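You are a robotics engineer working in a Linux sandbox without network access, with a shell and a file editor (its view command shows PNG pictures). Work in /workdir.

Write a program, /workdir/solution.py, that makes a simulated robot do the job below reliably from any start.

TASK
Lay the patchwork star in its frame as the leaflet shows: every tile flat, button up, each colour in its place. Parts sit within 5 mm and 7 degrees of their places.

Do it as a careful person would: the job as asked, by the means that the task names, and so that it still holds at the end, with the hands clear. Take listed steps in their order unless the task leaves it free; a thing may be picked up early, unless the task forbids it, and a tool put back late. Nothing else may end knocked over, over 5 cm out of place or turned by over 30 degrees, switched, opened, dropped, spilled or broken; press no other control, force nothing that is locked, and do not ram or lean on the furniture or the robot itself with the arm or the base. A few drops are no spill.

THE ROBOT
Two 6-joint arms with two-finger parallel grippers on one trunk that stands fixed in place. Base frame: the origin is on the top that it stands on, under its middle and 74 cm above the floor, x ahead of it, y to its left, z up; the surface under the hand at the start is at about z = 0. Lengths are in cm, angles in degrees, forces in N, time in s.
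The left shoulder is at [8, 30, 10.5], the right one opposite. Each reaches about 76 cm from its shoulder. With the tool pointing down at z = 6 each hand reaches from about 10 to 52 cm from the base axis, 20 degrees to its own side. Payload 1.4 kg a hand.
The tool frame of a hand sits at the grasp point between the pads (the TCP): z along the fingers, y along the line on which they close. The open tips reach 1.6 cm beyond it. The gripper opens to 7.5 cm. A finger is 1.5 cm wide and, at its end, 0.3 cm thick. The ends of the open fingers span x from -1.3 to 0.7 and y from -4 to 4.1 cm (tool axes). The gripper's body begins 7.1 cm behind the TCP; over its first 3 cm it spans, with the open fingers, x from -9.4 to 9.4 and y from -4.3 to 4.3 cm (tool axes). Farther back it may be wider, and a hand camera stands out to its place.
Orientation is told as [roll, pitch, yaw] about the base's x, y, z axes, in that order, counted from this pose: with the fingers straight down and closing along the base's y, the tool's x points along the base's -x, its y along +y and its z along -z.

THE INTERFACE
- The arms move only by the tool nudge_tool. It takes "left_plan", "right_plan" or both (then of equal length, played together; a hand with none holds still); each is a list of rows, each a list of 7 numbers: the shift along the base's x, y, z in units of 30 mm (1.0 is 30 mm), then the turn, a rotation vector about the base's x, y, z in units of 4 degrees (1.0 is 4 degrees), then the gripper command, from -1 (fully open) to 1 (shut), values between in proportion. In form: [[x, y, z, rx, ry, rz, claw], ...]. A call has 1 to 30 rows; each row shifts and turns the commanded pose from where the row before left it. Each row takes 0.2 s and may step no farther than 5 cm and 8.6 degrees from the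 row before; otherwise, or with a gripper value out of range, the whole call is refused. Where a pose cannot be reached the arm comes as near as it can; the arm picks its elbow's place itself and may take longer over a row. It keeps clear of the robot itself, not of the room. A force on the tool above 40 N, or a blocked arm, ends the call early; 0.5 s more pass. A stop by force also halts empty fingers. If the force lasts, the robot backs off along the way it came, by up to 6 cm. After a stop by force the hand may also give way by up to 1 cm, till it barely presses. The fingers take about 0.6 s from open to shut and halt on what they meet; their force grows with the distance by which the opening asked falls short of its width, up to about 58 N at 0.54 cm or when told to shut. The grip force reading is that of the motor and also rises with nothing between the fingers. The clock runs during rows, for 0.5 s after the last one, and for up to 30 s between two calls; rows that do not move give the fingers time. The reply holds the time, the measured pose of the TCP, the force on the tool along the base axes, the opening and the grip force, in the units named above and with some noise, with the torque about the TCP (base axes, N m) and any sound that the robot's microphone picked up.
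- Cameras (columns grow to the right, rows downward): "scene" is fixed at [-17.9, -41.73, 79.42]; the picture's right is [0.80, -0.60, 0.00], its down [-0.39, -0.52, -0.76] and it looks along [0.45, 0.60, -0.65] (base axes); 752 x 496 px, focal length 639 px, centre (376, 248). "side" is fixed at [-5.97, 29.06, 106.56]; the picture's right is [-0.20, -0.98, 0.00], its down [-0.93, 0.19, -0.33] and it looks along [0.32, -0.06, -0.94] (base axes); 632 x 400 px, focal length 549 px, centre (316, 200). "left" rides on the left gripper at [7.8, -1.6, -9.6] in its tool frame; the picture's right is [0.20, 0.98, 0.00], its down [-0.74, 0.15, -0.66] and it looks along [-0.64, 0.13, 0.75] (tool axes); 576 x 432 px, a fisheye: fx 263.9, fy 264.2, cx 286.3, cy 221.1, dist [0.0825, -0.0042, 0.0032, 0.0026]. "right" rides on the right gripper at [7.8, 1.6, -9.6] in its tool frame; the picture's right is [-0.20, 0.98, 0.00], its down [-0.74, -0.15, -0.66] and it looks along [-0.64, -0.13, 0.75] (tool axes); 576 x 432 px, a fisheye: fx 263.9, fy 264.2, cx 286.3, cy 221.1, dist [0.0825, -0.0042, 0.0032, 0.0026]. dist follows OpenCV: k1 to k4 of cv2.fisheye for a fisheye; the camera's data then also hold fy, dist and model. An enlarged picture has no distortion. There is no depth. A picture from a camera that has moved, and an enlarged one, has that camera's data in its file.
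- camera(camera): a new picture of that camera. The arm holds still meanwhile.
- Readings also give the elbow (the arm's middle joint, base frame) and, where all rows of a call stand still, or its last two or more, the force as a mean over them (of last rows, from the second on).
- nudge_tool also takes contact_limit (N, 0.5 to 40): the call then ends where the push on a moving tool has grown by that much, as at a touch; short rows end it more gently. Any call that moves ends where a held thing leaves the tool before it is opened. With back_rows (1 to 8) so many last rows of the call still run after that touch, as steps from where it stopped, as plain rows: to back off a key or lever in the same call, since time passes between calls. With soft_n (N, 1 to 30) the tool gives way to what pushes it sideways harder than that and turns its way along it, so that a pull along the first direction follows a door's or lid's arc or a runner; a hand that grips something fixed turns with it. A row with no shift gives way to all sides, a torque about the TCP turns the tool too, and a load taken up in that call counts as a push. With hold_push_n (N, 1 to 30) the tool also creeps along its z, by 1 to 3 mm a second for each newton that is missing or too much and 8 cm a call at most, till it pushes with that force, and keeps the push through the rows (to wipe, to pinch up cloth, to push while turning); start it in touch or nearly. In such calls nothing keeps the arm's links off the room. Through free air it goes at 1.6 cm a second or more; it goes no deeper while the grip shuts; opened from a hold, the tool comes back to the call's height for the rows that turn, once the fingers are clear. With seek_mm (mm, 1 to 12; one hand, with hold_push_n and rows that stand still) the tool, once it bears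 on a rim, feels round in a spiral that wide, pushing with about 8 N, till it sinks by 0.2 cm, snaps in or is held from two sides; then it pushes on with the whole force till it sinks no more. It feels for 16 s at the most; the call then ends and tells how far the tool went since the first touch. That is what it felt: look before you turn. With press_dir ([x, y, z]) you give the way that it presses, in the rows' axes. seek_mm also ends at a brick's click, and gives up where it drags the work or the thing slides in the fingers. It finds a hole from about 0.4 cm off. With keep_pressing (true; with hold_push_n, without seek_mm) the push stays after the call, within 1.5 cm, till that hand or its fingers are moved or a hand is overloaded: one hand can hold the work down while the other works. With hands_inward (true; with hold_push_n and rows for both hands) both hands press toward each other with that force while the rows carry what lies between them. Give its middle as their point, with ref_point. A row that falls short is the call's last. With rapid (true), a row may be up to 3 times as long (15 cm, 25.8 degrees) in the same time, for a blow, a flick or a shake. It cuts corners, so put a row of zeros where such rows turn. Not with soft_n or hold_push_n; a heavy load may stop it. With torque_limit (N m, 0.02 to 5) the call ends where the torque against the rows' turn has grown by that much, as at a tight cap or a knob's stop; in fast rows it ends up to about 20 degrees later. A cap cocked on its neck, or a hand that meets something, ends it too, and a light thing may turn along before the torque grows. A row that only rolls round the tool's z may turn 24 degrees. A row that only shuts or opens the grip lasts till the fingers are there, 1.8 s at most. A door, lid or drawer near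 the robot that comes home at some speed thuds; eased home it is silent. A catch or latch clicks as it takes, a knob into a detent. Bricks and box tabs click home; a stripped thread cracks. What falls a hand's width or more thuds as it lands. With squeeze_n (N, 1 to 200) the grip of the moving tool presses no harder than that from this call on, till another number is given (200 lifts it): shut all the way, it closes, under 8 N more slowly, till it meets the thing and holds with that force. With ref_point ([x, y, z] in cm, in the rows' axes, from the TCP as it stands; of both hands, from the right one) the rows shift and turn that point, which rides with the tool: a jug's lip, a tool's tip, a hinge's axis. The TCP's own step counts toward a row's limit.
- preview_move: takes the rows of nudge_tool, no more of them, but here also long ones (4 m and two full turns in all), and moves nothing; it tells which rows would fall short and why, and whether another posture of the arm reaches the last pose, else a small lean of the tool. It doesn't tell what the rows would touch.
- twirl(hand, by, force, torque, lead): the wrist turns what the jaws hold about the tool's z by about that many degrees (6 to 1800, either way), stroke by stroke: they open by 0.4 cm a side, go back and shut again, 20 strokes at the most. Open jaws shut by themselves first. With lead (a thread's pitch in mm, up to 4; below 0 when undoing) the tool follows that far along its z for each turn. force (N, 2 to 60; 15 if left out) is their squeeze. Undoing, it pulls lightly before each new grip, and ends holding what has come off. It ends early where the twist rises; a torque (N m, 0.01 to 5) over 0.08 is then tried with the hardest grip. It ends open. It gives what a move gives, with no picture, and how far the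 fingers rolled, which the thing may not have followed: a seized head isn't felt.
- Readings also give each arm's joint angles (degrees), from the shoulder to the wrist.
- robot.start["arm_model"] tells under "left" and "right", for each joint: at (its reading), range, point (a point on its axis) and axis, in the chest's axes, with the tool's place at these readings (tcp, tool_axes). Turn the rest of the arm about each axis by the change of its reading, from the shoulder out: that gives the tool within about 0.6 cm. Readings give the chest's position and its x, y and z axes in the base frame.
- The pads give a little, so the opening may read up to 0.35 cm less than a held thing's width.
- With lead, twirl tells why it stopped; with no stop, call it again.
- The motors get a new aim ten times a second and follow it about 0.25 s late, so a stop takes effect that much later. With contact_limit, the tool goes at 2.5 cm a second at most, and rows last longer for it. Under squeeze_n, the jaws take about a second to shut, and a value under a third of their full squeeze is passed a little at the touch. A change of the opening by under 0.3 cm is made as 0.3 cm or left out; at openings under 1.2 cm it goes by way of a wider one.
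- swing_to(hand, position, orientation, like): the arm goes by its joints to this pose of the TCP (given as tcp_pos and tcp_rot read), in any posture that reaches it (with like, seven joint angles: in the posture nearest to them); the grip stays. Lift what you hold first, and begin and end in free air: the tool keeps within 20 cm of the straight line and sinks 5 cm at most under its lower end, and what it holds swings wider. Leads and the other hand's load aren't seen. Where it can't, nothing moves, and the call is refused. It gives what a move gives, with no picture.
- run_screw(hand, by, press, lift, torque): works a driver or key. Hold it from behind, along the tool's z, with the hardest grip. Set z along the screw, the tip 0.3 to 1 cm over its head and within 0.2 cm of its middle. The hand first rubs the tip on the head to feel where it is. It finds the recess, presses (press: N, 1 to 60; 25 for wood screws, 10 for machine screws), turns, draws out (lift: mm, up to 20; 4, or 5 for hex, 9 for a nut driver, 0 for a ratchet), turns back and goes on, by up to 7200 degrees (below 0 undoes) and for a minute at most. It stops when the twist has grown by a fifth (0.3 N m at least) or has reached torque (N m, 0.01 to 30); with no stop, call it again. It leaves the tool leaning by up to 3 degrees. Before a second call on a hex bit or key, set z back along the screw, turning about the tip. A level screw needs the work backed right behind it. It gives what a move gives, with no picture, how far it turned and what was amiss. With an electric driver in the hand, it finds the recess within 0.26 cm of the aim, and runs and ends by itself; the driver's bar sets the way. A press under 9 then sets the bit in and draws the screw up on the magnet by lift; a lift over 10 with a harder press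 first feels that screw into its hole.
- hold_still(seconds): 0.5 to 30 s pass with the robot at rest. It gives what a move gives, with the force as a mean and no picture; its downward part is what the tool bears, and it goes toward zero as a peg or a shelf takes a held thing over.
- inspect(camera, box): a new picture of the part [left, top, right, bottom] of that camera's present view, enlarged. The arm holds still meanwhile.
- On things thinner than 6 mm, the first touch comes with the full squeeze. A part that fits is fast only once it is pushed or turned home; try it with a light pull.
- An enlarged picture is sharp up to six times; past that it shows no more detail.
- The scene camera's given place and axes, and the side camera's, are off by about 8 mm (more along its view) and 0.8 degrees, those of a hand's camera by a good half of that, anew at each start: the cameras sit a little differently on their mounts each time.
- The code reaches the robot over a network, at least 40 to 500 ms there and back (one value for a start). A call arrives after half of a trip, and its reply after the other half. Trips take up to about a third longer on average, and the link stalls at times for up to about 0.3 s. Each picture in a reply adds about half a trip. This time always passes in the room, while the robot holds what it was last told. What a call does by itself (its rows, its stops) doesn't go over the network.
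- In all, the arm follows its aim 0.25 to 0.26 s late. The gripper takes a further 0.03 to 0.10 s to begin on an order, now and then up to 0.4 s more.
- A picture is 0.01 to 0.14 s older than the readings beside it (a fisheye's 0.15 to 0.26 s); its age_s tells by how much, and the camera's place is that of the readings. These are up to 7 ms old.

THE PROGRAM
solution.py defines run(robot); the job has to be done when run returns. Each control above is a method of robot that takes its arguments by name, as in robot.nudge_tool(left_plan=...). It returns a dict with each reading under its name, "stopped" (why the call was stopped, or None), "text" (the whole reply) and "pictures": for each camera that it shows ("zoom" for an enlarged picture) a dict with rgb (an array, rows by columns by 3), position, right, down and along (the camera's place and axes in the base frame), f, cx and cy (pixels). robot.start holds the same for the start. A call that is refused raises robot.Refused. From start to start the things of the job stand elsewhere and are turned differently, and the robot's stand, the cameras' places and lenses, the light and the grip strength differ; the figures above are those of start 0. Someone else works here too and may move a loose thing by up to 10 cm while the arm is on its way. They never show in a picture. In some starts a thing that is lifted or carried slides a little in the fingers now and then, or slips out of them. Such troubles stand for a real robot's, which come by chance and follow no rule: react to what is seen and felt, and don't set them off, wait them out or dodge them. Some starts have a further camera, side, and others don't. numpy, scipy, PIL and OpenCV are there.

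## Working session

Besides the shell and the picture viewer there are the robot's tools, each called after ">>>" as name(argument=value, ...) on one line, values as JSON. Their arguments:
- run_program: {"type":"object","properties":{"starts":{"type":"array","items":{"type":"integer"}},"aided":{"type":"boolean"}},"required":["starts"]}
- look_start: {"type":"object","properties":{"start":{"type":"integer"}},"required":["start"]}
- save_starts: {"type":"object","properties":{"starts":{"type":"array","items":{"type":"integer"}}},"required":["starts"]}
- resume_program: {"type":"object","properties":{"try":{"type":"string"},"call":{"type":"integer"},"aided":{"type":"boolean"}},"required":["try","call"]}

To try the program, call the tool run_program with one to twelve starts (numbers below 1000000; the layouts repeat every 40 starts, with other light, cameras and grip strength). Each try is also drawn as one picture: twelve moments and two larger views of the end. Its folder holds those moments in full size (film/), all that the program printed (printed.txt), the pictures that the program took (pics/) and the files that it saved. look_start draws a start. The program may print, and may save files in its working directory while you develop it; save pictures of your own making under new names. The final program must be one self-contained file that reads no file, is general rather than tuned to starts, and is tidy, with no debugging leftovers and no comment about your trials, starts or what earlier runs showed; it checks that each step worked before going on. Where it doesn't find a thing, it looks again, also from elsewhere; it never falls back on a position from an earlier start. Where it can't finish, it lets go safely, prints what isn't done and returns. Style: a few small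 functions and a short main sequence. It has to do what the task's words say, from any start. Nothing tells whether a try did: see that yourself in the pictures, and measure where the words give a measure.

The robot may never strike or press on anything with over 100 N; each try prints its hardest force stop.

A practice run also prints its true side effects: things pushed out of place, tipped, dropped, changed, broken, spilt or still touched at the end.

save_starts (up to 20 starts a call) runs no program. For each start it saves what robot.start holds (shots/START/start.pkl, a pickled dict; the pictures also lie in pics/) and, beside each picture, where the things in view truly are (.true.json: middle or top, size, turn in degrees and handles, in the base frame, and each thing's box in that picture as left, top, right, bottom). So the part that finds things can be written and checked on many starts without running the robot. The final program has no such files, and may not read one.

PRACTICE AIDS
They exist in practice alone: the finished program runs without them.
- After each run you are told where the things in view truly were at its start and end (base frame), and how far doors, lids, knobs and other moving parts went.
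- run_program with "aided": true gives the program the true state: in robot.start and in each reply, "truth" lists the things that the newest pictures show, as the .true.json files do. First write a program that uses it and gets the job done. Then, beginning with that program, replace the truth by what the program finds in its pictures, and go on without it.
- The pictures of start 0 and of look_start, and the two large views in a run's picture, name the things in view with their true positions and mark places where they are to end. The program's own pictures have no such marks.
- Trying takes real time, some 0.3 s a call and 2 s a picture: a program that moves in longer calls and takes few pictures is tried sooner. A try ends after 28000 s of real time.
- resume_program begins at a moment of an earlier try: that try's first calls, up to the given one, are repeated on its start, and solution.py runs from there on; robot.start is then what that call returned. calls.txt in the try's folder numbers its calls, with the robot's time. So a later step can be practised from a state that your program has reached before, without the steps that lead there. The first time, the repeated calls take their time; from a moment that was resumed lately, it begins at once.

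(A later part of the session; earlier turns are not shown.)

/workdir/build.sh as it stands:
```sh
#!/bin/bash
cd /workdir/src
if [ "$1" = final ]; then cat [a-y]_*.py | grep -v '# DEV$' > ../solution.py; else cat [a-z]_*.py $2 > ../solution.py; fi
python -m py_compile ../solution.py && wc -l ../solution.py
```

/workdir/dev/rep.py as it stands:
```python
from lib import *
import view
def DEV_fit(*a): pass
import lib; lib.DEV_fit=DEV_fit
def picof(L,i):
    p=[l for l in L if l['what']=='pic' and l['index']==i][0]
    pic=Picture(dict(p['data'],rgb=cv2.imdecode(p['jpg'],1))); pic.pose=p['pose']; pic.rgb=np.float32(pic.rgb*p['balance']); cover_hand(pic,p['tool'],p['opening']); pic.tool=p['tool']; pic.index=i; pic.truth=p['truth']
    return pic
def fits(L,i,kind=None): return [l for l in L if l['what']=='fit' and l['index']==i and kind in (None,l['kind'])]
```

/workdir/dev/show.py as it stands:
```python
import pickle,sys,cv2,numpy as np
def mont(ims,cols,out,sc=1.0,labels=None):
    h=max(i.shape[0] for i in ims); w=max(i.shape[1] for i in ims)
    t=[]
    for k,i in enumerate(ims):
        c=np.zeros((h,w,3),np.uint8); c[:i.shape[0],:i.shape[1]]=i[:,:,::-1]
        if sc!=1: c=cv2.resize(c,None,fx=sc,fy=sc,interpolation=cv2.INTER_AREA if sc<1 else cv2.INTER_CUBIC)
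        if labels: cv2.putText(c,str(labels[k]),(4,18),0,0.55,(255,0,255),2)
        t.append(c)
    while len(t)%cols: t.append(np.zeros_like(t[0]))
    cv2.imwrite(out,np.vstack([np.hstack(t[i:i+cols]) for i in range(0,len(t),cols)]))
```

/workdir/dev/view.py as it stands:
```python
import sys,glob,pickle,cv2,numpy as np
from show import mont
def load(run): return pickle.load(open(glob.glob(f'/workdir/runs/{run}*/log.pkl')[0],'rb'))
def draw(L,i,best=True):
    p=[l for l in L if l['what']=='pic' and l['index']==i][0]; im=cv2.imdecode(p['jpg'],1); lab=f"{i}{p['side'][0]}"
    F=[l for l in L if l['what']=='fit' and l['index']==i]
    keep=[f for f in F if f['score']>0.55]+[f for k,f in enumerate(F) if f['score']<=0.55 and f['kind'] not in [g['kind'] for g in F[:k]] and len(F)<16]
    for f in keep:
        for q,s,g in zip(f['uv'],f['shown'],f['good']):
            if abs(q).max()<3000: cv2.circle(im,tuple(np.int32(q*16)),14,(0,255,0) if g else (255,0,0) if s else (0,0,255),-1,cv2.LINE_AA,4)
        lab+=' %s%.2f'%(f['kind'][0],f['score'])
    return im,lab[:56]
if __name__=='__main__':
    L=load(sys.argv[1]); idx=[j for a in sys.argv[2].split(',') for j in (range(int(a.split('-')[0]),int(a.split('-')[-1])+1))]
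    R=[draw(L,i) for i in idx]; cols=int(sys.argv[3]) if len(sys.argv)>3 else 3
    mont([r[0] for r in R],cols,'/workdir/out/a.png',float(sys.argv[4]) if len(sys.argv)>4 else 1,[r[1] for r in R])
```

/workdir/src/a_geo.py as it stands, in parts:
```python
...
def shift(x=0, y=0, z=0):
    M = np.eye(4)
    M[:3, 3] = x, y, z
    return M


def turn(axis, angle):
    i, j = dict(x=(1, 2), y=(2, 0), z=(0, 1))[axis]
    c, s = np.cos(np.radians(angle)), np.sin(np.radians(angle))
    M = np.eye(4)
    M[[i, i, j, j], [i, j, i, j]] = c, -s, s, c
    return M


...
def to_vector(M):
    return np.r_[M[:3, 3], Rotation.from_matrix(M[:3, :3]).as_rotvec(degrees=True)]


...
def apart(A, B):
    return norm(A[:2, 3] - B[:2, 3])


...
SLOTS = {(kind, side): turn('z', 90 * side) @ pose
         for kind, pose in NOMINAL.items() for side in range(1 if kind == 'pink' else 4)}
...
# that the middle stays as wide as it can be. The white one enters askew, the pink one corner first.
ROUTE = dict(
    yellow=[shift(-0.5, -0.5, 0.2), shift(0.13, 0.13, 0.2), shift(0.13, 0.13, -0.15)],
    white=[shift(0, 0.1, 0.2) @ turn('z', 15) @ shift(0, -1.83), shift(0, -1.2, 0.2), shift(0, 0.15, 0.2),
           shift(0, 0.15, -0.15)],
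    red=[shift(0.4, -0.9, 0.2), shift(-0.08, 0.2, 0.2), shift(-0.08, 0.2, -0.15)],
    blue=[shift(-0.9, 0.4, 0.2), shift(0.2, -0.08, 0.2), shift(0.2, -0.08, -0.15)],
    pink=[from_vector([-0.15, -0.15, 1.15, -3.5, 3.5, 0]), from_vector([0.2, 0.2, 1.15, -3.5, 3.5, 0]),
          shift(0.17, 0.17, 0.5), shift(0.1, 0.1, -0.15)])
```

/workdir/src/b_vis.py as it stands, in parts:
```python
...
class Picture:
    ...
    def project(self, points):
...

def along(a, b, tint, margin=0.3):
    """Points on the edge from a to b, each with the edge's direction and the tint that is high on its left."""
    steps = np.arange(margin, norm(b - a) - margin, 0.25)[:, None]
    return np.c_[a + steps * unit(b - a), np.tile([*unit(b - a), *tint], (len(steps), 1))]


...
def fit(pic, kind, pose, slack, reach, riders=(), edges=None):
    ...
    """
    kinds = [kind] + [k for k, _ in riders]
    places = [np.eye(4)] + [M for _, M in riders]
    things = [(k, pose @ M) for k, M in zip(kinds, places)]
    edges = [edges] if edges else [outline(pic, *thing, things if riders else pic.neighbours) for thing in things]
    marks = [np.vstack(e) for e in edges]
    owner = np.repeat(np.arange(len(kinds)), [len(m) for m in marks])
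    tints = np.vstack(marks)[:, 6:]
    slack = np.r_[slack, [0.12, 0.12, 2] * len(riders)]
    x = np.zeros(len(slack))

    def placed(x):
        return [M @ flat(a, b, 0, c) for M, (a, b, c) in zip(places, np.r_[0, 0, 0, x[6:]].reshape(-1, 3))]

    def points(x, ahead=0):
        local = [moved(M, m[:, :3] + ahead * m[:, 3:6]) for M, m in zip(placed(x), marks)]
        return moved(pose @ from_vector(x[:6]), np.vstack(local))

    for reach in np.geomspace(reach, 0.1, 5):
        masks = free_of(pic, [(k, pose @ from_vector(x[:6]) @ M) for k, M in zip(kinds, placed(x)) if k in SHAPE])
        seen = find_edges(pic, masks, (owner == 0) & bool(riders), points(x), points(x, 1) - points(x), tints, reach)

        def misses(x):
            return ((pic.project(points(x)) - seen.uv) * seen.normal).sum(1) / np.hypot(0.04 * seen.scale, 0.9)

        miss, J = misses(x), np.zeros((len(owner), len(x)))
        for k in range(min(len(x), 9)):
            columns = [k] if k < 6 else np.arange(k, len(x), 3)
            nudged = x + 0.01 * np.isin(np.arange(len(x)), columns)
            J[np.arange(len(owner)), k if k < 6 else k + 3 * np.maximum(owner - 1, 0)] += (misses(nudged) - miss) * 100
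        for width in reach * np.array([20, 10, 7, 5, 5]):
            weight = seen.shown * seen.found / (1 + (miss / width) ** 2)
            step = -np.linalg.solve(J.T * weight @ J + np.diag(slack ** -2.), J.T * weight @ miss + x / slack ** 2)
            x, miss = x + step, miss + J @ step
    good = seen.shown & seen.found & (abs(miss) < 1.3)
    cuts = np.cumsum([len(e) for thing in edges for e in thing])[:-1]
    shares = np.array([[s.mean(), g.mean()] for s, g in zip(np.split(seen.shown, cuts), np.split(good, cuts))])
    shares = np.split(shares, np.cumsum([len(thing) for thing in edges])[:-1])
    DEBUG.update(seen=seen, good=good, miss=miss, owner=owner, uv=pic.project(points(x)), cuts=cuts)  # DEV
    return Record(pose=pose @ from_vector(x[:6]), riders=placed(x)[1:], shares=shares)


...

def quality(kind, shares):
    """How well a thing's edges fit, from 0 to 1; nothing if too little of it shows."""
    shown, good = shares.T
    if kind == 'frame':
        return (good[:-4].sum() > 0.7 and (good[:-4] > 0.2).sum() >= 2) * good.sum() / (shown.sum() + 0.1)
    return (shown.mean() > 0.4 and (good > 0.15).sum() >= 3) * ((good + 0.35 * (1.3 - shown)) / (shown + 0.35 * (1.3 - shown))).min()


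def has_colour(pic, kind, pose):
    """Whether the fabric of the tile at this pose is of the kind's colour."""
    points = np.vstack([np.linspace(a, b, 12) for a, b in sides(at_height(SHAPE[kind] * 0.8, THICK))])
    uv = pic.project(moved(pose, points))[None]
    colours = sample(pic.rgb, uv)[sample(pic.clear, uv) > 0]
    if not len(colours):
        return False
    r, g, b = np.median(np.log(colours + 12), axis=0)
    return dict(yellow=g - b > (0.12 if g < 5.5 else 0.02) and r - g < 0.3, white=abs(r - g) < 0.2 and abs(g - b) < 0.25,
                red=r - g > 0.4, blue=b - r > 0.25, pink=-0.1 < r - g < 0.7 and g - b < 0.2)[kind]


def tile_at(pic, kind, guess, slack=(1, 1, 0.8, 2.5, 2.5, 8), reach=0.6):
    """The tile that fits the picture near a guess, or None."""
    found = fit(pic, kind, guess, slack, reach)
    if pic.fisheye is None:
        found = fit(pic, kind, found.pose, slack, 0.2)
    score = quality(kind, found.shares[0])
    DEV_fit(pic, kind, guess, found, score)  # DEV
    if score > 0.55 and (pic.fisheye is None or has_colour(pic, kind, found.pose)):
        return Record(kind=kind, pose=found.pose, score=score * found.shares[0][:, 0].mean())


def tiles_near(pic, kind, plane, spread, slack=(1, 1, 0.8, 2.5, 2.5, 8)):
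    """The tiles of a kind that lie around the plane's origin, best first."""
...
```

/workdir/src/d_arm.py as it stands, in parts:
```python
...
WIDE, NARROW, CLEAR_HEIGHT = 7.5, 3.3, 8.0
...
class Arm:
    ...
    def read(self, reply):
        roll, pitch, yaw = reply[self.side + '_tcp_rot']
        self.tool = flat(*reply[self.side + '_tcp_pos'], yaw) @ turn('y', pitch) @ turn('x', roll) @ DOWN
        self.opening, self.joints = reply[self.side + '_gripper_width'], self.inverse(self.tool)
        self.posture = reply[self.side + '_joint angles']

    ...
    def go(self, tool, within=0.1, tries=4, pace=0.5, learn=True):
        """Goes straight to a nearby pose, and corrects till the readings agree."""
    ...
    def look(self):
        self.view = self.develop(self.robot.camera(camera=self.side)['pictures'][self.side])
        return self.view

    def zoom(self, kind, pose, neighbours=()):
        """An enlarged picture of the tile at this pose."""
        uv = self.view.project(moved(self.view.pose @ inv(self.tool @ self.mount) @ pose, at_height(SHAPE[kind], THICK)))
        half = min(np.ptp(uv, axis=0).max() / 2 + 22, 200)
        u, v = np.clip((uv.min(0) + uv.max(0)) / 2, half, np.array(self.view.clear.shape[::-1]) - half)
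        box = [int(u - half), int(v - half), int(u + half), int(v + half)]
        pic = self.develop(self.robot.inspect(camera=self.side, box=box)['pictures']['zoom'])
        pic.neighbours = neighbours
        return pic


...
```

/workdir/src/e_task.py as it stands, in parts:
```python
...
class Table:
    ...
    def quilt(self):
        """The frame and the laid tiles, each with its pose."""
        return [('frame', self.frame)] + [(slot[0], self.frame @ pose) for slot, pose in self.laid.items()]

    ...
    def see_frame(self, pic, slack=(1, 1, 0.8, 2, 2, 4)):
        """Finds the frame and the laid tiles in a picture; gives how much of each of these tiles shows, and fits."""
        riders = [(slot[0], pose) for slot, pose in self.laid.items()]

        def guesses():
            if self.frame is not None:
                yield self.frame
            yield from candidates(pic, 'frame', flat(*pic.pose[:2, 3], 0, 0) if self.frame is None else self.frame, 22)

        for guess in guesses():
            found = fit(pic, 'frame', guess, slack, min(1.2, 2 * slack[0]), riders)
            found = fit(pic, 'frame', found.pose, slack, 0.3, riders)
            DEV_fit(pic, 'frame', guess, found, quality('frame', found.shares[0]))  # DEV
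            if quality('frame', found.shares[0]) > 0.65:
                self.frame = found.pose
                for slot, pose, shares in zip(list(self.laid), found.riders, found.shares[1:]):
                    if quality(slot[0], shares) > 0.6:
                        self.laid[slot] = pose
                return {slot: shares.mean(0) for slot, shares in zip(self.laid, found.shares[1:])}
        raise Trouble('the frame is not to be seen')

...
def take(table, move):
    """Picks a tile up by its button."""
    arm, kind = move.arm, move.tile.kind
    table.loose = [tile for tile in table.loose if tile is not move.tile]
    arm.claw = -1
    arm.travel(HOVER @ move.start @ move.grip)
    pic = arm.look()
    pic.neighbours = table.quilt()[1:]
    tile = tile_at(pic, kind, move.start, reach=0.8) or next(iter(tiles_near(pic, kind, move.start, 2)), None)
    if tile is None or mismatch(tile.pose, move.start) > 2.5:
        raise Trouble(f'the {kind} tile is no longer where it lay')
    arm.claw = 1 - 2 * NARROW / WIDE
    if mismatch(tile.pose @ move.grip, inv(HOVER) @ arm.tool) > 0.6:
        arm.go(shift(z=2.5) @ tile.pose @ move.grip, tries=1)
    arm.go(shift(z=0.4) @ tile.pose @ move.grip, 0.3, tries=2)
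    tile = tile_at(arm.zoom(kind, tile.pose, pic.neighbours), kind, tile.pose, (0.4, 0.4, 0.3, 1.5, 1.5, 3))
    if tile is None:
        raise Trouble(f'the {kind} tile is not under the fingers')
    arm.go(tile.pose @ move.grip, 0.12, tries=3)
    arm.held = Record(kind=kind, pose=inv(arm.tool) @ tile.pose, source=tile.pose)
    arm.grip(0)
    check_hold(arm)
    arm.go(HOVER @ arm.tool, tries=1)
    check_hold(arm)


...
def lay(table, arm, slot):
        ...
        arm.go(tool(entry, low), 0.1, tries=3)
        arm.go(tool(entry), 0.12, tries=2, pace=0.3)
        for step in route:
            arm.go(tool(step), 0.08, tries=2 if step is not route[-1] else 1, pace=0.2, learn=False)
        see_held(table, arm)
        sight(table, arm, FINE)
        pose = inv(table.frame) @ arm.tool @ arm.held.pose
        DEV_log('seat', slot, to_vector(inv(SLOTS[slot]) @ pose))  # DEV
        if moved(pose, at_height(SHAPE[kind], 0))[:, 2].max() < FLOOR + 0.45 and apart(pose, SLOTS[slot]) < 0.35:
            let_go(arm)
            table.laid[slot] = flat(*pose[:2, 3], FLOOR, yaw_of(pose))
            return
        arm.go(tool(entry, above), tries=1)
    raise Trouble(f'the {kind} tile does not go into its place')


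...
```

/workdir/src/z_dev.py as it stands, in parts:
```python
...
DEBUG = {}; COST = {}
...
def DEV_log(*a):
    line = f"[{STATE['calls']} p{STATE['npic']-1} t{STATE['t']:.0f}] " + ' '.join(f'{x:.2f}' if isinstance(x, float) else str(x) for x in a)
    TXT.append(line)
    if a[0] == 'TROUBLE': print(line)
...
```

View /workdir/out/a.png

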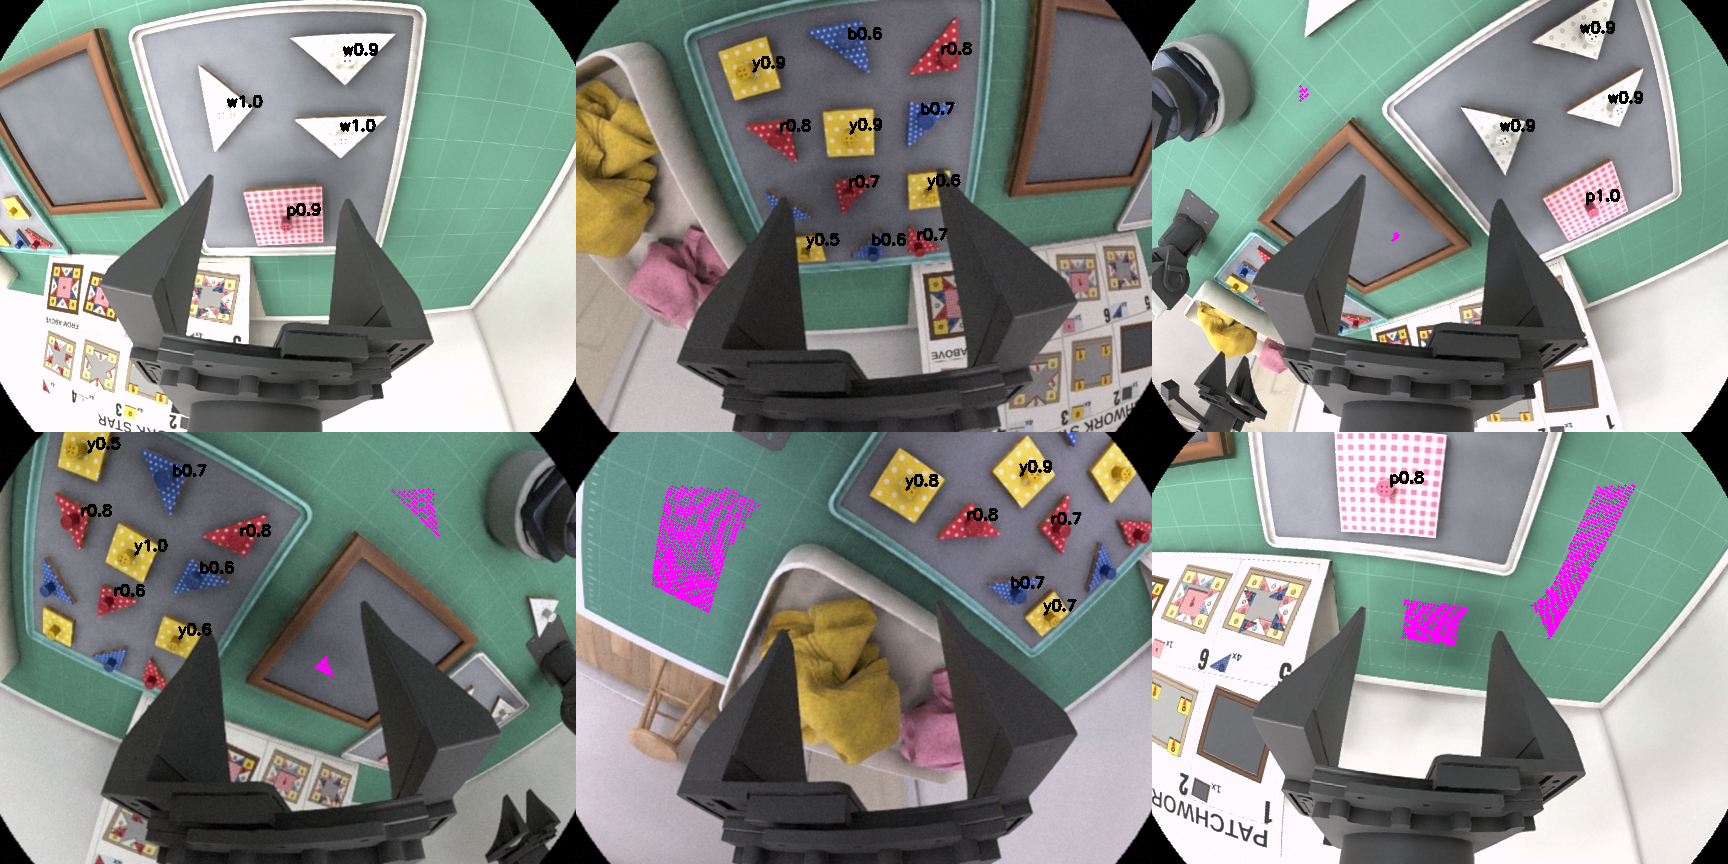

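```bash
cd /workdir/dev; python view.py mock 24,25,17 3 1; python - <<'E'
from rep import *
L=view.load('mock')
for i in (24,25): 
    for f in fits(L,i,'frame')[:1]: print(i,f['shares'][0].T)
E
head -30 ../runs/mock/log.txt
```

```text
24 [[0.45 0.31 1.   0.71 0.16 0.24]
 [0.43 0.28 0.91 0.67 0.14 0.24]]
25 [[0.39 0.3  1.   0.71 0.1  0.23]
 [0.37 0.3  0.93 0.67 0.1  0.2 ]]
[7 p3 t12] search [28. 24.] [1, 1, 1, 1, 0]
[10 p4 t16] search [36.  4.] [4, 1, 3, 3, 0]
[11 p4 t16] plan ('yellow', 0) left 0.01 lean 0 [ 38.71   3.77   1.25 -49.15] [-3.53  0.43 -9.32]
[20 p7 t32] held [ 0.3   0.   -2.75  0.16 -0.06  0.09] 0.75
[21 p8 t32] still 0.87
[24 p9 t36] still 0.93
[28 p10 t42] held [ 0.3   0.   -2.75  0.13 -0.05  0.1 ] 0.75
[29 p11 t42] still 0.85
[29 p11 t42] seat ('yellow', 0) [ 0.11  0.14 -0.11 -0.08  0.07  0.05]
[33 p12 t48] laid y0:0.9/1.0[ 0.02  0.1  -0.23]
[34 p12 t48] plan ('yellow', 3) left 0.20 lean 0 [  24.82  -10.88    1.34 -167.97] [  2.07  -0.4  -39.54]
[44 p15 t68] held [  0.31  -0.    -2.77  -0.12  -0.23 -60.21] 0.75
[45 p16 t68] still 0.87
[48 p17 t72] still 0.89
[52 p18 t78] held [  0.29  -0.    -2.74  -0.23  -0.15 -60.19] 0.75
[53 p19 t78] still 0.87
[53 p19 t78] seat ('yellow', 3) [ 0.13  0.12 -0.07 -0.26  0.11 -0.06]
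[57 p20 t84] laid y0:0.7/1.0[ 0.02  0.1  -0.23] y3:0.9/0.9[0.11 0.08 0.46]
[58 p20 t84] plan ('yellow', 1) left 0.23 lean 0 [31.73 -3.58  1.27 83.02] [ -2.55   0.18 -13.1 ]
[68 p23 t104] held [  0.33   0.01  -2.73   0.08  -0.01 150.09] 0.68
[69 p24 t104] still 0.85
[71 p25 t107] still 0.89
[71 p25 t107] TROUBLE the frame is not to be seen
[84 p25 t132] plan ('yellow', 1) left 0.23 lean 0 [31.91 -4.03  0.01 82.71] [ -3.14  -0.2  -13.39]
[93 p28 t149] held [  0.32  -0.    -2.77  -0.31  -0.21 150.2 ] 0.72
[94 p29 t149] still 0.74
[96 p30 t151] still 0.76
[96 p30 t151] TROUBLE the frame is not to be seen
[107 p30 t173] plan ('yellow', 1) left 0.23 lean 0 [31.91 -4.02 -0.   82.68] [ -2.8   -0.07 -13.38]
[116 p33 t191] held [  0.3   -0.    -2.75  -0.12   0.05 149.97] 0.72
```

View /workdir/out/a.png

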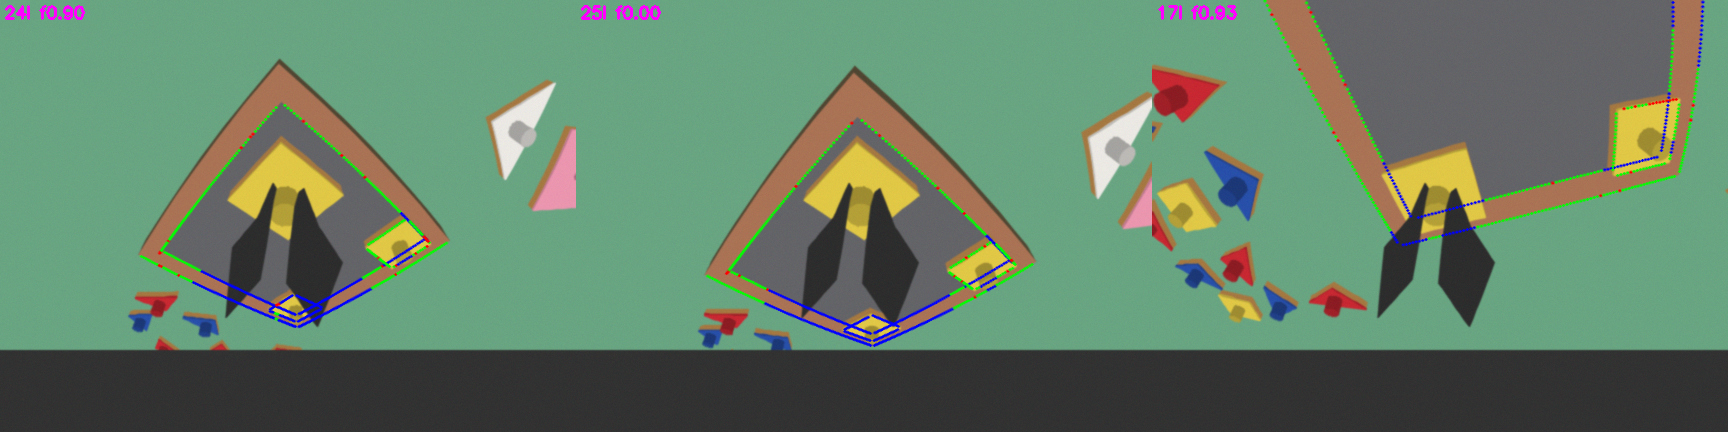

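```bash
cd /workdir/src; python - <<'E'
s=open('b_vis.py').read()
a=s.index('def quality('); b=s.index('def has_colour(')
s=s[:a]+'''def tile_quality(shares):
    """How well a tile's worst edge fits, from 0 to 1; nothing if too little of the tile shows."""
    shown, good = shares.T
    doubt = 0.35 * (1.3 - shown)
    return (shown.mean() > 0.4 and (good > 0.15).sum() >= 3) * ((good + doubt) / (shown + doubt)).min()


def frame_quality(shares):
    """The same for the frame with the tiles in it, taken as a whole."""
    shown, good = shares[0].sum(0) + sum(0.15 * tile.sum(0) for tile in shares[1:])
    return (good > 1.3 and (shares[0][:, 1] > 0.15).sum() >= 2) * good / (shown + 0.05)


'''+s[b:]
s=s.replace("score = quality(kind, found.shares[0])","score = tile_quality(found.shares[0])")
open('b_vis.py','w').write(s)
s=open('e_task.py').read()
s=s.replace("quality('frame', found.shares[0])","frame_quality(found.shares)").replace("quality(slot[0], shares)","tile_quality(shares)").replace("frame_quality(found.shares) > 0.65","frame_quality(found.shares) > 0.6")
open('e_task.py','w').write(s)
E
cd /workdir; ./build.sh dev; time python dev/mock.py 0; grep -v -E 'held|still|laid' runs/mock/log.txt
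```

```text
978 ../solution.py
[199 p67 t325] TROUBLE the white tile is not to be seen in the hand
[221 p70 t372] TROUBLE the white tile is not to be seen in the hand
[243 p73 t419] TROUBLE the white tile is not to be seen in the hand
[265 p76 t466] TROUBLE the white tile is not to be seen in the hand
[287 p79 t512] TROUBLE the white tile is not to be seen in the hand
[309 p82 t559] TROUBLE the white tile is not to be seen in the hand
Not done: the white tile is not to be seen in the hand. Still open: ['white', 'red', 'red', 'red', 'red', 'blue', 'blue', 'blue', 'blue', 'pink']
real 18 cpu 19 sim 591.099999999999 {'nudge_tool': (221, 0), 'preview_move': (19, 0), 'camera': (47, 2), 'inspect': (34, 2)} from 01:19:38
verdict [ 30.24 175.88]
[7 p3 t12] search [28. 24.] [1, 1, 1, 1, 0]
[10 p4 t16] search [36.  4.] [4, 1, 2, 3, 0]
[11 p4 t16] plan ('yellow', 0) left 0.01 lean 0 [ 38.69   3.77   1.27 -49.11] [-3.26  0.22 -9.36]
[29 p11 t42] seat ('yellow', 0) [ 0.13  0.16 -0.13  0.01  0.    0.02]
[34 p12 t48] plan ('yellow', 3) left 0.20 lean 0 [  24.82  -10.88    1.34 -167.85] [  2.17  -0.4  -39.43]
[52 p19 t77] seat ('yellow', 3) [ 0.11  0.1  -0.04 -0.03 -0.22 -0.02]
[57 p20 t82] plan ('yellow', 1) left 0.23 lean 0 [31.72 -3.55  1.31 82.88] [ -2.19   0.   -13.32]
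[76 p28 t111] seat ('yellow', 1) [ 0.14  0.14 -0.05  0.23 -0.24 -0.02]
[82 p29 t123] plan ('yellow', 2) right 2.57 lean 16 [ 45.94 -11.08   1.06 152.48] [-26.8   -0.29   6.67]
[101 p36 t154] seat ('yellow', 2) [ 0.17  0.15 -0.06  0.07 -0.22  0.11]
[110 p38 t176] search [12. 12.] [0, 1, 2, 3, 0]
[113 p39 t182] search [40. 44.] [0, 2, 2, 3, 1]
[116 p40 t187] search [12. 44.] [0, 4, 2, 3, 1]
[117 p40 t187] plan ('white', 3) left 0.02 lean 0 [ 32.54  43.85   1.1  -51.16] [-17.93   0.05  -3.25]
[135 p47 t215] seat ('white', 3) [ 0.04  0.14 -0.07  0.05  0.16  0.01]
[140 p48 t221] plan ('white', 2) left 0.07 lean 0 [ 11.99  55.33   1.22 -23.23] [-20.32   0.54  17.73]
[160 p55 t257] seat ('white', 2) [-0.    0.13 -0.08  0.35 -0.26 -0.16]
[165 p56 t263] plan ('white', 0) left 0.13 lean 0 [32.54 55.26  1.5   0.94] [-11.47   0.4  -24.75]
[184 p63 t294] seat ('white', 0) [ 0.    0.12 -0.07 -0.02  0.08  0.07]
[189 p64 t300] plan ('white', 1) left 0.48 lean 0 [ 11.91  41.33   0.69 -66.35] [-15.92   0.07  51.71]
[199 p67 t325] TROUBLE the white tile is not to be seen in the hand
[211 p67 t350] plan ('white', 1) left 0.47 lean 0 [ 11.92  41.38   0.08 -66.2 ] [-17.58  -0.62  50.94]
[221 p70 t372] TROUBLE the white tile is not to be seen in the hand
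[233 p70 t397] plan ('white', 1) left 0.48 lean 0 [ 11.95  41.37   0.13 -66.22] [-17.55  -1.35  50.11]
[243 p73 t419] TROUBLE the white tile is not to be seen in the hand
[255 p73 t444] plan ('white', 1) left 0.48 lean 0 [ 11.96  41.37   0.15 -66.24] [-17.56  -1.5   49.93]
[265 p76 t466] TROUBLE the white tile is not to be seen in the hand
[277 p76 t491] plan ('white', 1) left 0.48 lean 0 [ 11.96  41.37   0.15 -66.26] [-17.6   -1.56  49.85]
[287 p79 t512] TROUBLE the white tile is not to be seen in the hand
[299 p79 t538] plan ('white', 1) left 0.48 lean 0 [ 11.97  41.37   0.16 -66.24] [-17.6   -1.8   49.58]
[309 p82 t559] TROUBLE the white tile is not to be seen in the hand
real	0m19.296s
user	0m19.225s
sys	0m0.308s
```

```bash
cd /workdir/dev; python view.py mock 66,67,43,51,59,4 3 0.8; python - <<'E'
from rep import *
L=view.load('mock')
for i in (66,67,43,51,59): 
    for f in fits(L,i)[:1]: print(i,f['shares'][0].T.ravel())
E
```

```text
66 [0.48 0.78 0.5  0.48 0.78 0.5 ]
67 [0. 1. 1. 0. 1. 1.]
43 [1.   1.   0.47 1.   1.   0.47]
51 [0.48 1.   0.56 0.43 1.   0.56]
59 [1.   0.39 0.59 1.   0.39 0.59]
```

View /workdir/out/a.png

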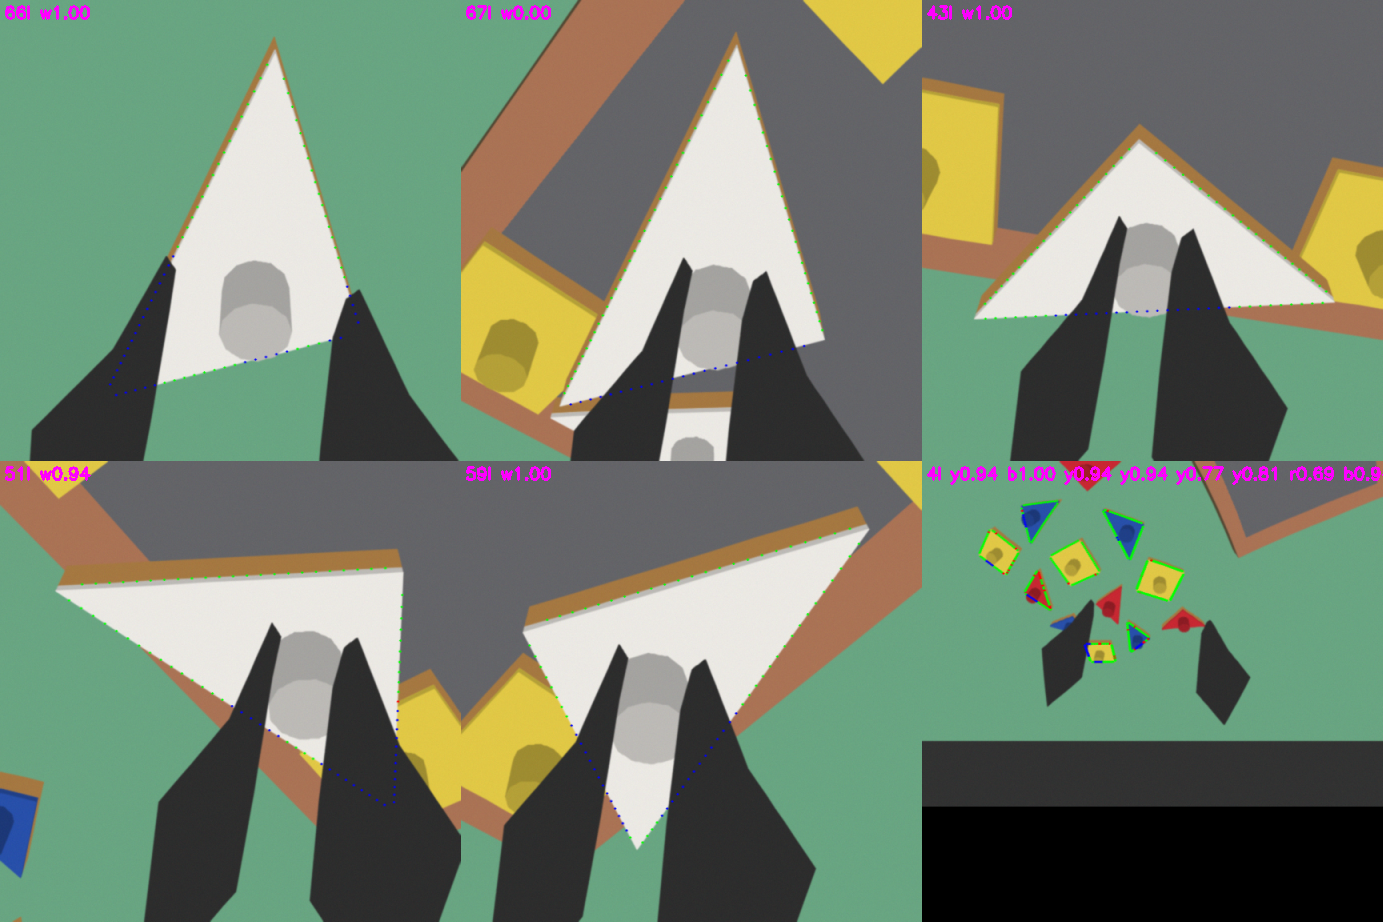

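```bash
cd /workdir/src; python - <<'E'
s=open('b_vis.py').read()
s=s.replace("def tile_quality(shares):","def tile_quality(shares, edges=3):")
s=s.replace("(shown.mean() > 0.4 and (good > 0.15).sum() >= 3)","(shown.sum() > 0.4 * edges and (good > 0.15).sum() >= edges)")
s=s.replace("score = tile_quality(found.shares[0])","score = tile_quality(found.shares[0], 2 if pic.fisheye is None else 3)")
s=s.replace("def along(a, b, tint, margin=0.3):","def along(a, b, tint, margin=0.25):")
s=s.replace("steps = np.arange(margin, norm(b - a) - margin, 0.25)[:, None]","steps = np.linspace(margin, norm(b - a) - margin, int(4 * norm(b - a)))[:, None]")
open('b_vis.py','w').write(s)
s=open('a_geo.py').read()
a=s.index("ROUTE = dict("); b=s.index("    pink=[from_vector")
s=s[:a]+'''ROUTE = dict(
    yellow=[shift(-0.6, -0.6, 0.2), shift(0.17, 0.17, 0.2), shift(0.15, 0.15, -0.15)],
    white=[shift(0, -0.25, 0.2) @ turn('z', 20) @ shift(0, -1.83), shift(0, -1.5, 0.2), shift(0, 0.2, 0.2),
           shift(0, 0.17, -0.15)],
    red=[shift(0.5, -1.2, 0.2), shift(-0.15, 0.3, 0.2), shift(-0.12, 0.27, -0.15)],
    blue=[shift(-1.2, 0.5, 0.2), shift(0.3, -0.15, 0.2), shift(0.27, -0.12, -0.15)],
'''+s[b:]
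open('a_geo.py','w').write(s)
s=open('e_task.py').read()
s=s.replace("apart(pose, SLOTS[slot]) < 0.35:","apart(pose, SLOTS[slot]) < 0.45:")
open('e_task.py','w').write(s)
E
cd /workdir; ./build.sh dev; time python dev/mock.py 0; grep -v -E 'held|still|laid' runs/mock/log.txt | tail -32;  python dev/mock.py 29;  grep -E 'plan|search' runs/mock/log.txt
```

```text
978 ../solution.py
[230 p79 t376] TROUBLE the red tile is not held by its button
[241 p82 t389] TROUBLE the red tile is not under the fingers
[252 p85 t403] TROUBLE the red tile is not under the fingers
[263 p88 t416] TROUBLE the red tile is not under the fingers
[274 p91 t430] TROUBLE the red tile is not under the fingers
[285 p94 t443] TROUBLE the red tile is not under the fingers
Not done: the red tile is not under the fingers. Still open: ['red', 'red', 'red', 'red', 'blue', 'blue', 'blue', 'blue', 'pink']
real 24 cpu 25 sim 455.29999999999075 {'nudge_tool': (170, 0), 'preview_move': (26, 0), 'camera': (58, 3), 'inspect': (35, 2)} from 01:21:05
verdict [ 30.24 175.88]
[57 p20 t82] plan ('yellow', 1) left 0.23 lean 0 [31.72 -3.56  1.29 83.04] [ -2.45   0.04 -13.15]
[77 p29 t111] seat ('yellow', 1) [ 0.17  0.15 -0.14 -0.18  0.12  0.  ]
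[83 p30 t123] plan ('yellow', 2) right 2.57 lean 16 [ 45.95 -11.08   1.03 151.86] [-27.03  -0.55   6.06]
[102 p37 t155] seat ('yellow', 2) [ 0.13  0.14 -0.11 -0.02 -0.1   0.05]
[111 p39 t176] search [12. 12.] [0, 1, 3, 3, 0]
[114 p40 t183] search [40. 44.] [0, 2, 3, 3, 1]
[117 p41 t187] search [12. 44.] [0, 4, 3, 3, 1]
[118 p41 t187] plan ('white', 3) left 0.03 lean 0 [ 31.44  43.74   1.71 -51.44] [-18.    -0.21  -4.34]
[137 p48 t217] seat ('white', 3) [ 0.01  0.16 -0.09 -0.04  0.03 -0.07]
[142 p49 t223] plan ('white', 2) left 0.07 lean 0 [ 11.99  55.28   1.28 -23.36] [-20.02   0.43  17.57]
[162 p56 t259] seat ('white', 2) [ 0.    0.16 -0.08  0.39 -0.08  0.02]
[167 p57 t265] plan ('white', 0) left 0.16 lean 0 [32.53 55.24  1.53  0.97] [-11.74   0.37 -24.72]
[186 p64 t296] seat ('white', 0) [ 0.01  0.2  -0.09  0.11  0.11 -0.05]
[191 p65 t302] plan ('white', 1) left 0.48 lean 0 [ 11.9   41.33   0.67 -66.36] [-15.96   0.04  51.65]
[213 p75 t338] seat ('white', 1) [ 0.01  0.17 -0.02 -0.05 -0.19  0.1 ]
[221 p77 t356] search [ 16. -12.] [0, 0, 4, 3, 1]
[223 p77 t362] plan ('red', 2) left 0.11 lean 0 [24.46  4.67  1.74 96.65] [-18.1   -1.   -26.67]
[236 p80 t384] search [24.  4.] [0, 0, 4, 4, 1]
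[237 p80 t384] plan ('red', 2) left 0.10 lean 0 [24.04  4.17  2.62 97.42] [-15.42   0.29 -24.26]
[241 p82 t389] TROUBLE the red tile is not under the fingers
[247 p83 t397] search [24.  4.] [0, 0, 4, 4, 1]
[248 p83 t397] plan ('red', 2) left 0.10 lean 0 [24.04  4.17  2.61 97.47] [-15.46   0.27 -24.23]
[252 p85 t403] TROUBLE the red tile is not under the fingers
[258 p86 t411] search [24.  4.] [0, 0, 4, 4, 1]
[259 p86 t411] plan ('red', 2) left 0.10 lean 0 [24.04  4.17  2.59 97.53] [-15.44   0.24 -24.19]
[263 p88 t416] TROUBLE the red tile is not under the fingers
[269 p89 t424] search [24.  4.] [0, 0, 4, 4, 1]
[270 p89 t424] plan ('red', 2) left 0.10 lean 0 [24.05  4.17  2.6  97.69] [-15.12   0.15 -24.11]
[274 p91 t430] TROUBLE the red tile is not under the fingers
[280 p92 t438] search [24.  4.] [0, 0, 4, 4, 1]
[281 p92 t438] plan ('red', 2) left 0.10 lean 0 [24.05  4.16  2.59 97.56] [-15.43   0.21 -24.19]
[285 p94 t443] TROUBLE the red tile is not under the fingers
[387 p135 t619] TROUBLE the blue tile is not to be seen in the hand
[413 p141 t660] TROUBLE the blue tile is not to be seen in the hand
[437 p147 t699] TROUBLE the blue tile is not to be seen in the hand
[462 p153 t739] TROUBLE the blue tile is not to be seen in the hand
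[487 p159 t778] TROUBLE the blue tile is not to be seen in the hand
[575 p188 t913] TROUBLE the left arm was held up (None)
Not done: the left arm was held up (None). Still open: ['pink']
real 39 cpu 51 sim 943.5000000000373 {'nudge_tool': (368, 0), 'preview_move': (32, 0), 'camera': (111, 5), 'inspect': (76, 4), 'swing_to': (1, 0)} from 01:21:29
verdict [31.25 26.06]
[11 p4 t22] search [ 28. -16.] [1, 1, 1, 1, 0]
[15 p5 t33] search [36.  4.] [1, 2, 1, 1, 1]
[19 p6 t44] search [ 12. -20.] [1, 3, 1, 1, 1]
[22 p7 t50] search [ 24. -44.] [3, 3, 2, 3, 1]
[25 p8 t55] search [ 44. -20.] [3, 3, 4, 4, 1]
[29 p9 t65] search [16. 12.] [3, 4, 4, 4, 1]
[34 p10 t79] search [ -4. -40.] [3, 4, 4, 4, 1]
[38 p11 t88] search [ 36. -56.] [4, 4, 4, 4, 1]
[39 p11 t88] plan ('yellow', 3) right 0.00 lean 0 [  31.83  -44.13    0.92 -132.66] [-18.94   1.04   1.49]
[61 p19 t118] plan ('yellow', 1) right 0.02 lean 0 [ 38.76 -36.86   1.21  33.23] [-15.53   0.62  13.74]
[85 p28 t151] plan ('yellow', 2) right 0.24 lean 0 [ 24.55 -51.15   1.33  39.84] [-18.71  -0.1   -1.3 ]
[108 p36 t189] plan ('yellow', 0) right 0.24 lean 0 [  45.64  -51.62    1.35 -112.89] [  3.42   1.22 -35.73]
[134 p45 t230] plan ('white', 0) right 0.09 lean 0 [ 7.99  9.85  0.74 85.82] [-6.99  0.5  26.32]
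[157 p53 t266] plan ('white', 2) right 0.14 lean 0 [ 24.36   4.63   1.54 -76.25] [-6.39 -0.75 23.88]
[181 p61 t301] plan ('white', 3) right 0.18 lean 0 [36.07  1.02  1.34 -6.2 ] [-0.61 -0.55 34.58]
[207 p70 t342] plan ('white', 1) left 0.98 lean 8 [  33.    17.4    1.3 -137.4] [-25.24   6.56  50.16]
[233 p78 t389] plan ('red', 2) right 0.04 lean 0 [ 38.21 -44.52   2.07  95.7 ] [-12.79   2.   -12.5 ]
[257 p87 t422] plan ('red', 3) right 0.10 lean 0 [  24.35  -36.52    1.88 -177.8 ] [-19.13   0.48 -31.47]
[280 p95 t456] plan ('red', 1) right 0.20 lean 0 [ 45.55 -36.99   1.48  46.25] [ -6.5    1.54 -16.34]
[303 p103 t490] plan ('red', 0) right 0.21 lean 0 [  31.66  -51.6     1.61 -173.08] [-15.4    0.17 -38.52]
[325 p111 t525] plan ('blue', 0) right 0.01 lean 0 [ 24.5  -43.76   1.47   7.47] [-20.8    0.13  -0.68]
[348 p120 t560] plan ('blue', 1) right 0.03 lean 0 [ 31.4  -35.65   1.51 141.68] [-20.81  -1.52  15.69]
[372 p129 t594] plan ('blue', 3) right 0.11 lean 0 [ 45.64 -44.25   1.37   8.01] [-4.78  1.47 26.  ]
[400 p135 t643] plan ('blue', 3) right 0.11 lean 0 [ 46.32 -43.99   0.03   8.48] [-4.45  0.07 25.3 ]
[424 p141 t681] plan ('blue', 3) right 0.11 lean 0 [ 46.31 -43.97   0.03   8.55] [-4.2  -0.13 25.25]
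[448 p147 t719] plan ('blue', 3) right 0.11 lean 0 [ 46.31 -43.98   0.03   8.53] [-4.33 -0.39 25.14]
[473 p153 t759] plan ('blue', 3) right 0.11 lean 0 [ 46.29 -43.98   0.02   8.58] [-4.3  -0.21 25.26]
[498 p159 t799] plan ('blue', 3) right 0.11 lean 0 [ 46.27 -43.98   0.04   8.61] [-4.33 -0.22 25.29]
[522 p168 t830] plan ('blue', 2) right 0.16 lean 0 [ 38.29 -51.57   1.98 137.11] [ -7.98   0.38 -21.72]
[547 p177 t872] plan ('pink', 0) left 2.59 lean 16 [42.9  10.    0.69 18.07] [-29.13  -3.62 -13.22]
real	0m24.695s
user	0m24.866s
sys	0m0.288s
```

```bash
cd /workdir/src; python - <<'E'
s=open('b_vis.py').read()
s=s.replace("slack = np.r_[slack, [0.12, 0.12, 2] * len(riders)]","slack = np.r_[slack, EDGE_BIAS, [0.12, 0.12, 2] * len(riders)]")
s=s.replace("np.r_[0, 0, 0, x[6:]]","np.r_[0, 0, 0, x[7:]]")
s=s.replace("return ((pic.project(points(x)) - seen.uv) * seen.normal).sum(1) / np.hypot(0.04 * seen.scale, 0.9)",
 "pixels = ((pic.project(points(x)) - seen.uv) * seen.normal).sum(1) + x[6]\n            return pixels / np.hypot(0.04 * seen.scale, 0.9)")
s=s.replace('''        for k in range(min(len(x), 9)):
            columns = [k] if k < 6 else np.arange(k, len(x), 3)
''','''        for k in range(min(len(x), 10)):
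            columns = [k] if k < 7 else np.arange(k, len(x), 3)
''').replace("k if k < 6 else k + 3","k if k < 7 else k + 3")
s=s.replace("seeing\n\n\nclass","seeing\n\nEDGE_BIAS = 0.5\n\n\nclass")
s=s.replace("DEBUG.update(seen=seen,","DEBUG.update(bias=x[6], seen=seen,")
s=s.replace("slack=(1, 1, 0.8, 2.5, 2.5, 8)","slack=LYING")
s=s.replace("EDGE_BIAS = 0.5\n","EDGE_BIAS, LYING = 0.5, (1, 1, 0.6, 2.5, 2.5, 8)\n")
open('b_vis.py','w').write(s)
s=open('d_arm.py').read()
s=s.replace("def zoom(self, kind, pose, neighbours=()):","def zoom(self, kind, pose, neighbours, margin=22):").replace(".max() / 2 + 22, 200)",".max() / 2 + margin, 210)")
open('d_arm.py','w').write(s)
s=open('e_task.py').read()
s=s.replace('''    pic = arm.look()
    pic.neighbours = table.quilt()[1:]
    tile = tile_at(pic, kind, move.start, reach=0.8) or next(iter(tiles_near(pic, kind, move.start, 2)), None)
''','''    pic = arm.zoom(kind, move.start, table.quilt()[1:], 36)
    tile = next(iter(tiles_near(pic, kind, move.start, 2.2)), None) or tile_at(pic, kind, move.start, reach=0.8)
''')
s=s.replace("kind, tile.pose, (0.4, 0.4, 0.3, 1.5, 1.5, 3))","kind, tile.pose, (0.3, 0.3, 0.15, 1, 1, 2))")
s=s.replace('''    arm.claw = 1 - 2 * NARROW / WIDE
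''','''    DEV_log('hover', to_vector(tile.pose), tile.score, 'bias', DEBUG['bias'])  # DEV
    arm.claw = 1 - 2 * NARROW / WIDE
''')
s=s.replace('''    arm.go(tile.pose @ move.grip, 0.12, tries=3)
''','''    DEV_log('pregrasp', to_vector(tile.pose), tile.score, 'bias', DEBUG['bias'])  # DEV
    arm.go(tile.pose @ move.grip, 0.12, tries=3)
''')
open('e_task.py','w').write(s)
E
cd /workdir; ./build.sh dev; (python dev/mock.py 0; grep -E 'plan|search|hover|TROU' runs/mock/log.txt | tail -22); python dev/mock.py 29; tail -12 runs/mock/log.txt
```

```text
982 ../solution.py
[547 p179 t1029] TROUBLE the blue tile is not to be seen in the hand
[573 p185 t1069] TROUBLE the blue tile is not to be seen in the hand
[597 p191 t1106] TROUBLE the blue tile is not to be seen in the hand
[621 p197 t1143] TROUBLE the blue tile is not to be seen in the hand
[645 p203 t1180] TROUBLE the blue tile is not to be seen in the hand
[669 p209 t1217] TROUBLE the blue tile is not to be seen in the hand
Not done: the blue tile is not to be seen in the hand. Still open: ['blue', 'blue', 'blue', 'pink']
real 81 cpu 89 sim 1243.0000000000864 {'nudge_tool': (398, 0), 'preview_move': (74, 0), 'camera': (119, 6), 'inspect': (89, 5)} from 01:22:53
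verdict [ 30.24 179.8 ]
[481 p152 t934] plan ('red', 1) left 1.68 lean 0 [ 32.07 -11.99   1.22  14.9 ] [   6.4     0.31 -102.17]
[484 p153 t944] hover [ 31.92 -11.58   0.55   0.14  -0.57  14.86] 0.82 bias -0.01
[507 p162 t974] plan ('blue', 3) left 0.01 lean 0 [ 24.73  -3.87   0.75 -31.42] [-10.34  -0.49  -0.54]
[509 p163 t979] hover [ 24.7   -4.01   0.5   -0.33   0.02 -31.47] 1.00 bias -0.00
[534 p173 t1011] plan ('blue', 2) left 0.06 lean 0 [  31.86    3.65    0.81 -141.71] [-12.33  -0.04 -19.11]
[536 p174 t1014] hover [  31.9     3.59    0.49   -0.03   -0.54 -141.61] 0.94 bias -0.00
[547 p179 t1029] TROUBLE the blue tile is not to be seen in the hand
[560 p179 t1052] plan ('blue', 2) left 0.06 lean 0 [  31.91    3.58   -0.02 -141.58] [-13.72  -0.15 -19.03]
[562 p180 t1054] hover [  31.88    3.62    0.04    0.05    0.27 -141.56] 0.93 bias 0.00
[573 p185 t1069] TROUBLE the blue tile is not to be seen in the hand
[584 p185 t1089] plan ('blue', 2) left 0.06 lean 0 [  31.9     3.6    -0.01 -141.58] [-13.52   0.14 -18.9 ]
[586 p186 t1091] hover [  31.89    3.61    0.02    0.07   -0.15 -141.68] 0.93 bias -0.00
[597 p191 t1106] TROUBLE the blue tile is not to be seen in the hand
[608 p191 t1126] plan ('blue', 2) left 0.06 lean 0 [  31.91    3.6    -0.02 -141.67] [-13.61   0.02 -19.05]
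[610 p192 t1128] hover [  31.9     3.61   -0.01    0.05   -0.22 -141.71] 0.93 bias -0.00
[621 p197 t1143] TROUBLE the blue tile is not to be seen in the hand
[632 p197 t1163] plan ('blue', 2) left 0.06 lean 0 [  31.91    3.62   -0.02 -141.72] [-13.7   -0.   -19.12]
[634 p198 t1165] hover [  31.9     3.63    0.     -0.02   -0.12 -141.75] 0.88 bias -0.00
[645 p203 t1180] TROUBLE the blue tile is not to be seen in the hand
[656 p203 t1200] plan ('blue', 2) left 0.06 lean 0 [  31.92    3.62   -0.02 -141.76] [-13.76  -0.01 -19.18]
[658 p204 t1202] hover [  31.9     3.64    0.01   -0.23   -0.25 -141.78] 0.89 bias -0.00
[669 p209 t1217] TROUBLE the blue tile is not to be seen in the hand
[577 p187 t1056] TROUBLE the blue tile does not go into its place
[626 p202 t1131] TROUBLE the blue tile is not to be seen in the hand
[651 p208 t1171] TROUBLE the blue tile is not to be seen in the hand
[676 p215 t1209] TROUBLE the blue tile is not to be seen in the hand
[701 p222 t1248] TROUBLE the blue tile is not to be seen in the hand
[726 p229 t1287] TROUBLE the blue tile is not to be seen in the hand
Not done: the blue tile is not to be seen in the hand. Still open: ['blue', 'blue', 'pink']
real 78 cpu 90 sim 1312.4000000000926 {'nudge_tool': (435, 0), 'preview_move': (74, 0), 'camera': (132, 6), 'inspect': (96, 5)} from 01:24:15
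verdict [31.25 90.05]
[697 p219 t1245] still 0.64
[698 p220 t1245] held [ 0.3   0.   -2.74 -0.06  0.08 -0.04] 0.42
[700 p221 t1248] still 0.64
[701 p222 t1248] TROUBLE the blue tile is not to be seen in the hand
[712 p222 t1269] plan ('blue', 3) right 0.11 lean 0 [ 46.33 -44.02  -0.03   8.5 ] [-4.34  0.07 25.33]
[714 p223 t1271] hover [ 46.33 -44.02  -0.02   0.17  -0.08   8.56] 0.97 bias 0.00
[716 p224 t1273] pregrasp [ 46.33 -44.02  -0.02  -0.02  -0.01   8.52] 0.86 bias -0.00
[721 p225 t1284] held [ 0.31  0.   -2.76  0.04 -0.05 -0.11] 0.42
[722 p226 t1284] still 0.55
[723 p227 t1284] held [ 0.31  0.   -2.76  0.06 -0.08 -0.11] 0.42
[725 p228 t1287] still 0.46
[726 p229 t1287] TROUBLE the blue tile is not to be seen in the hand
```

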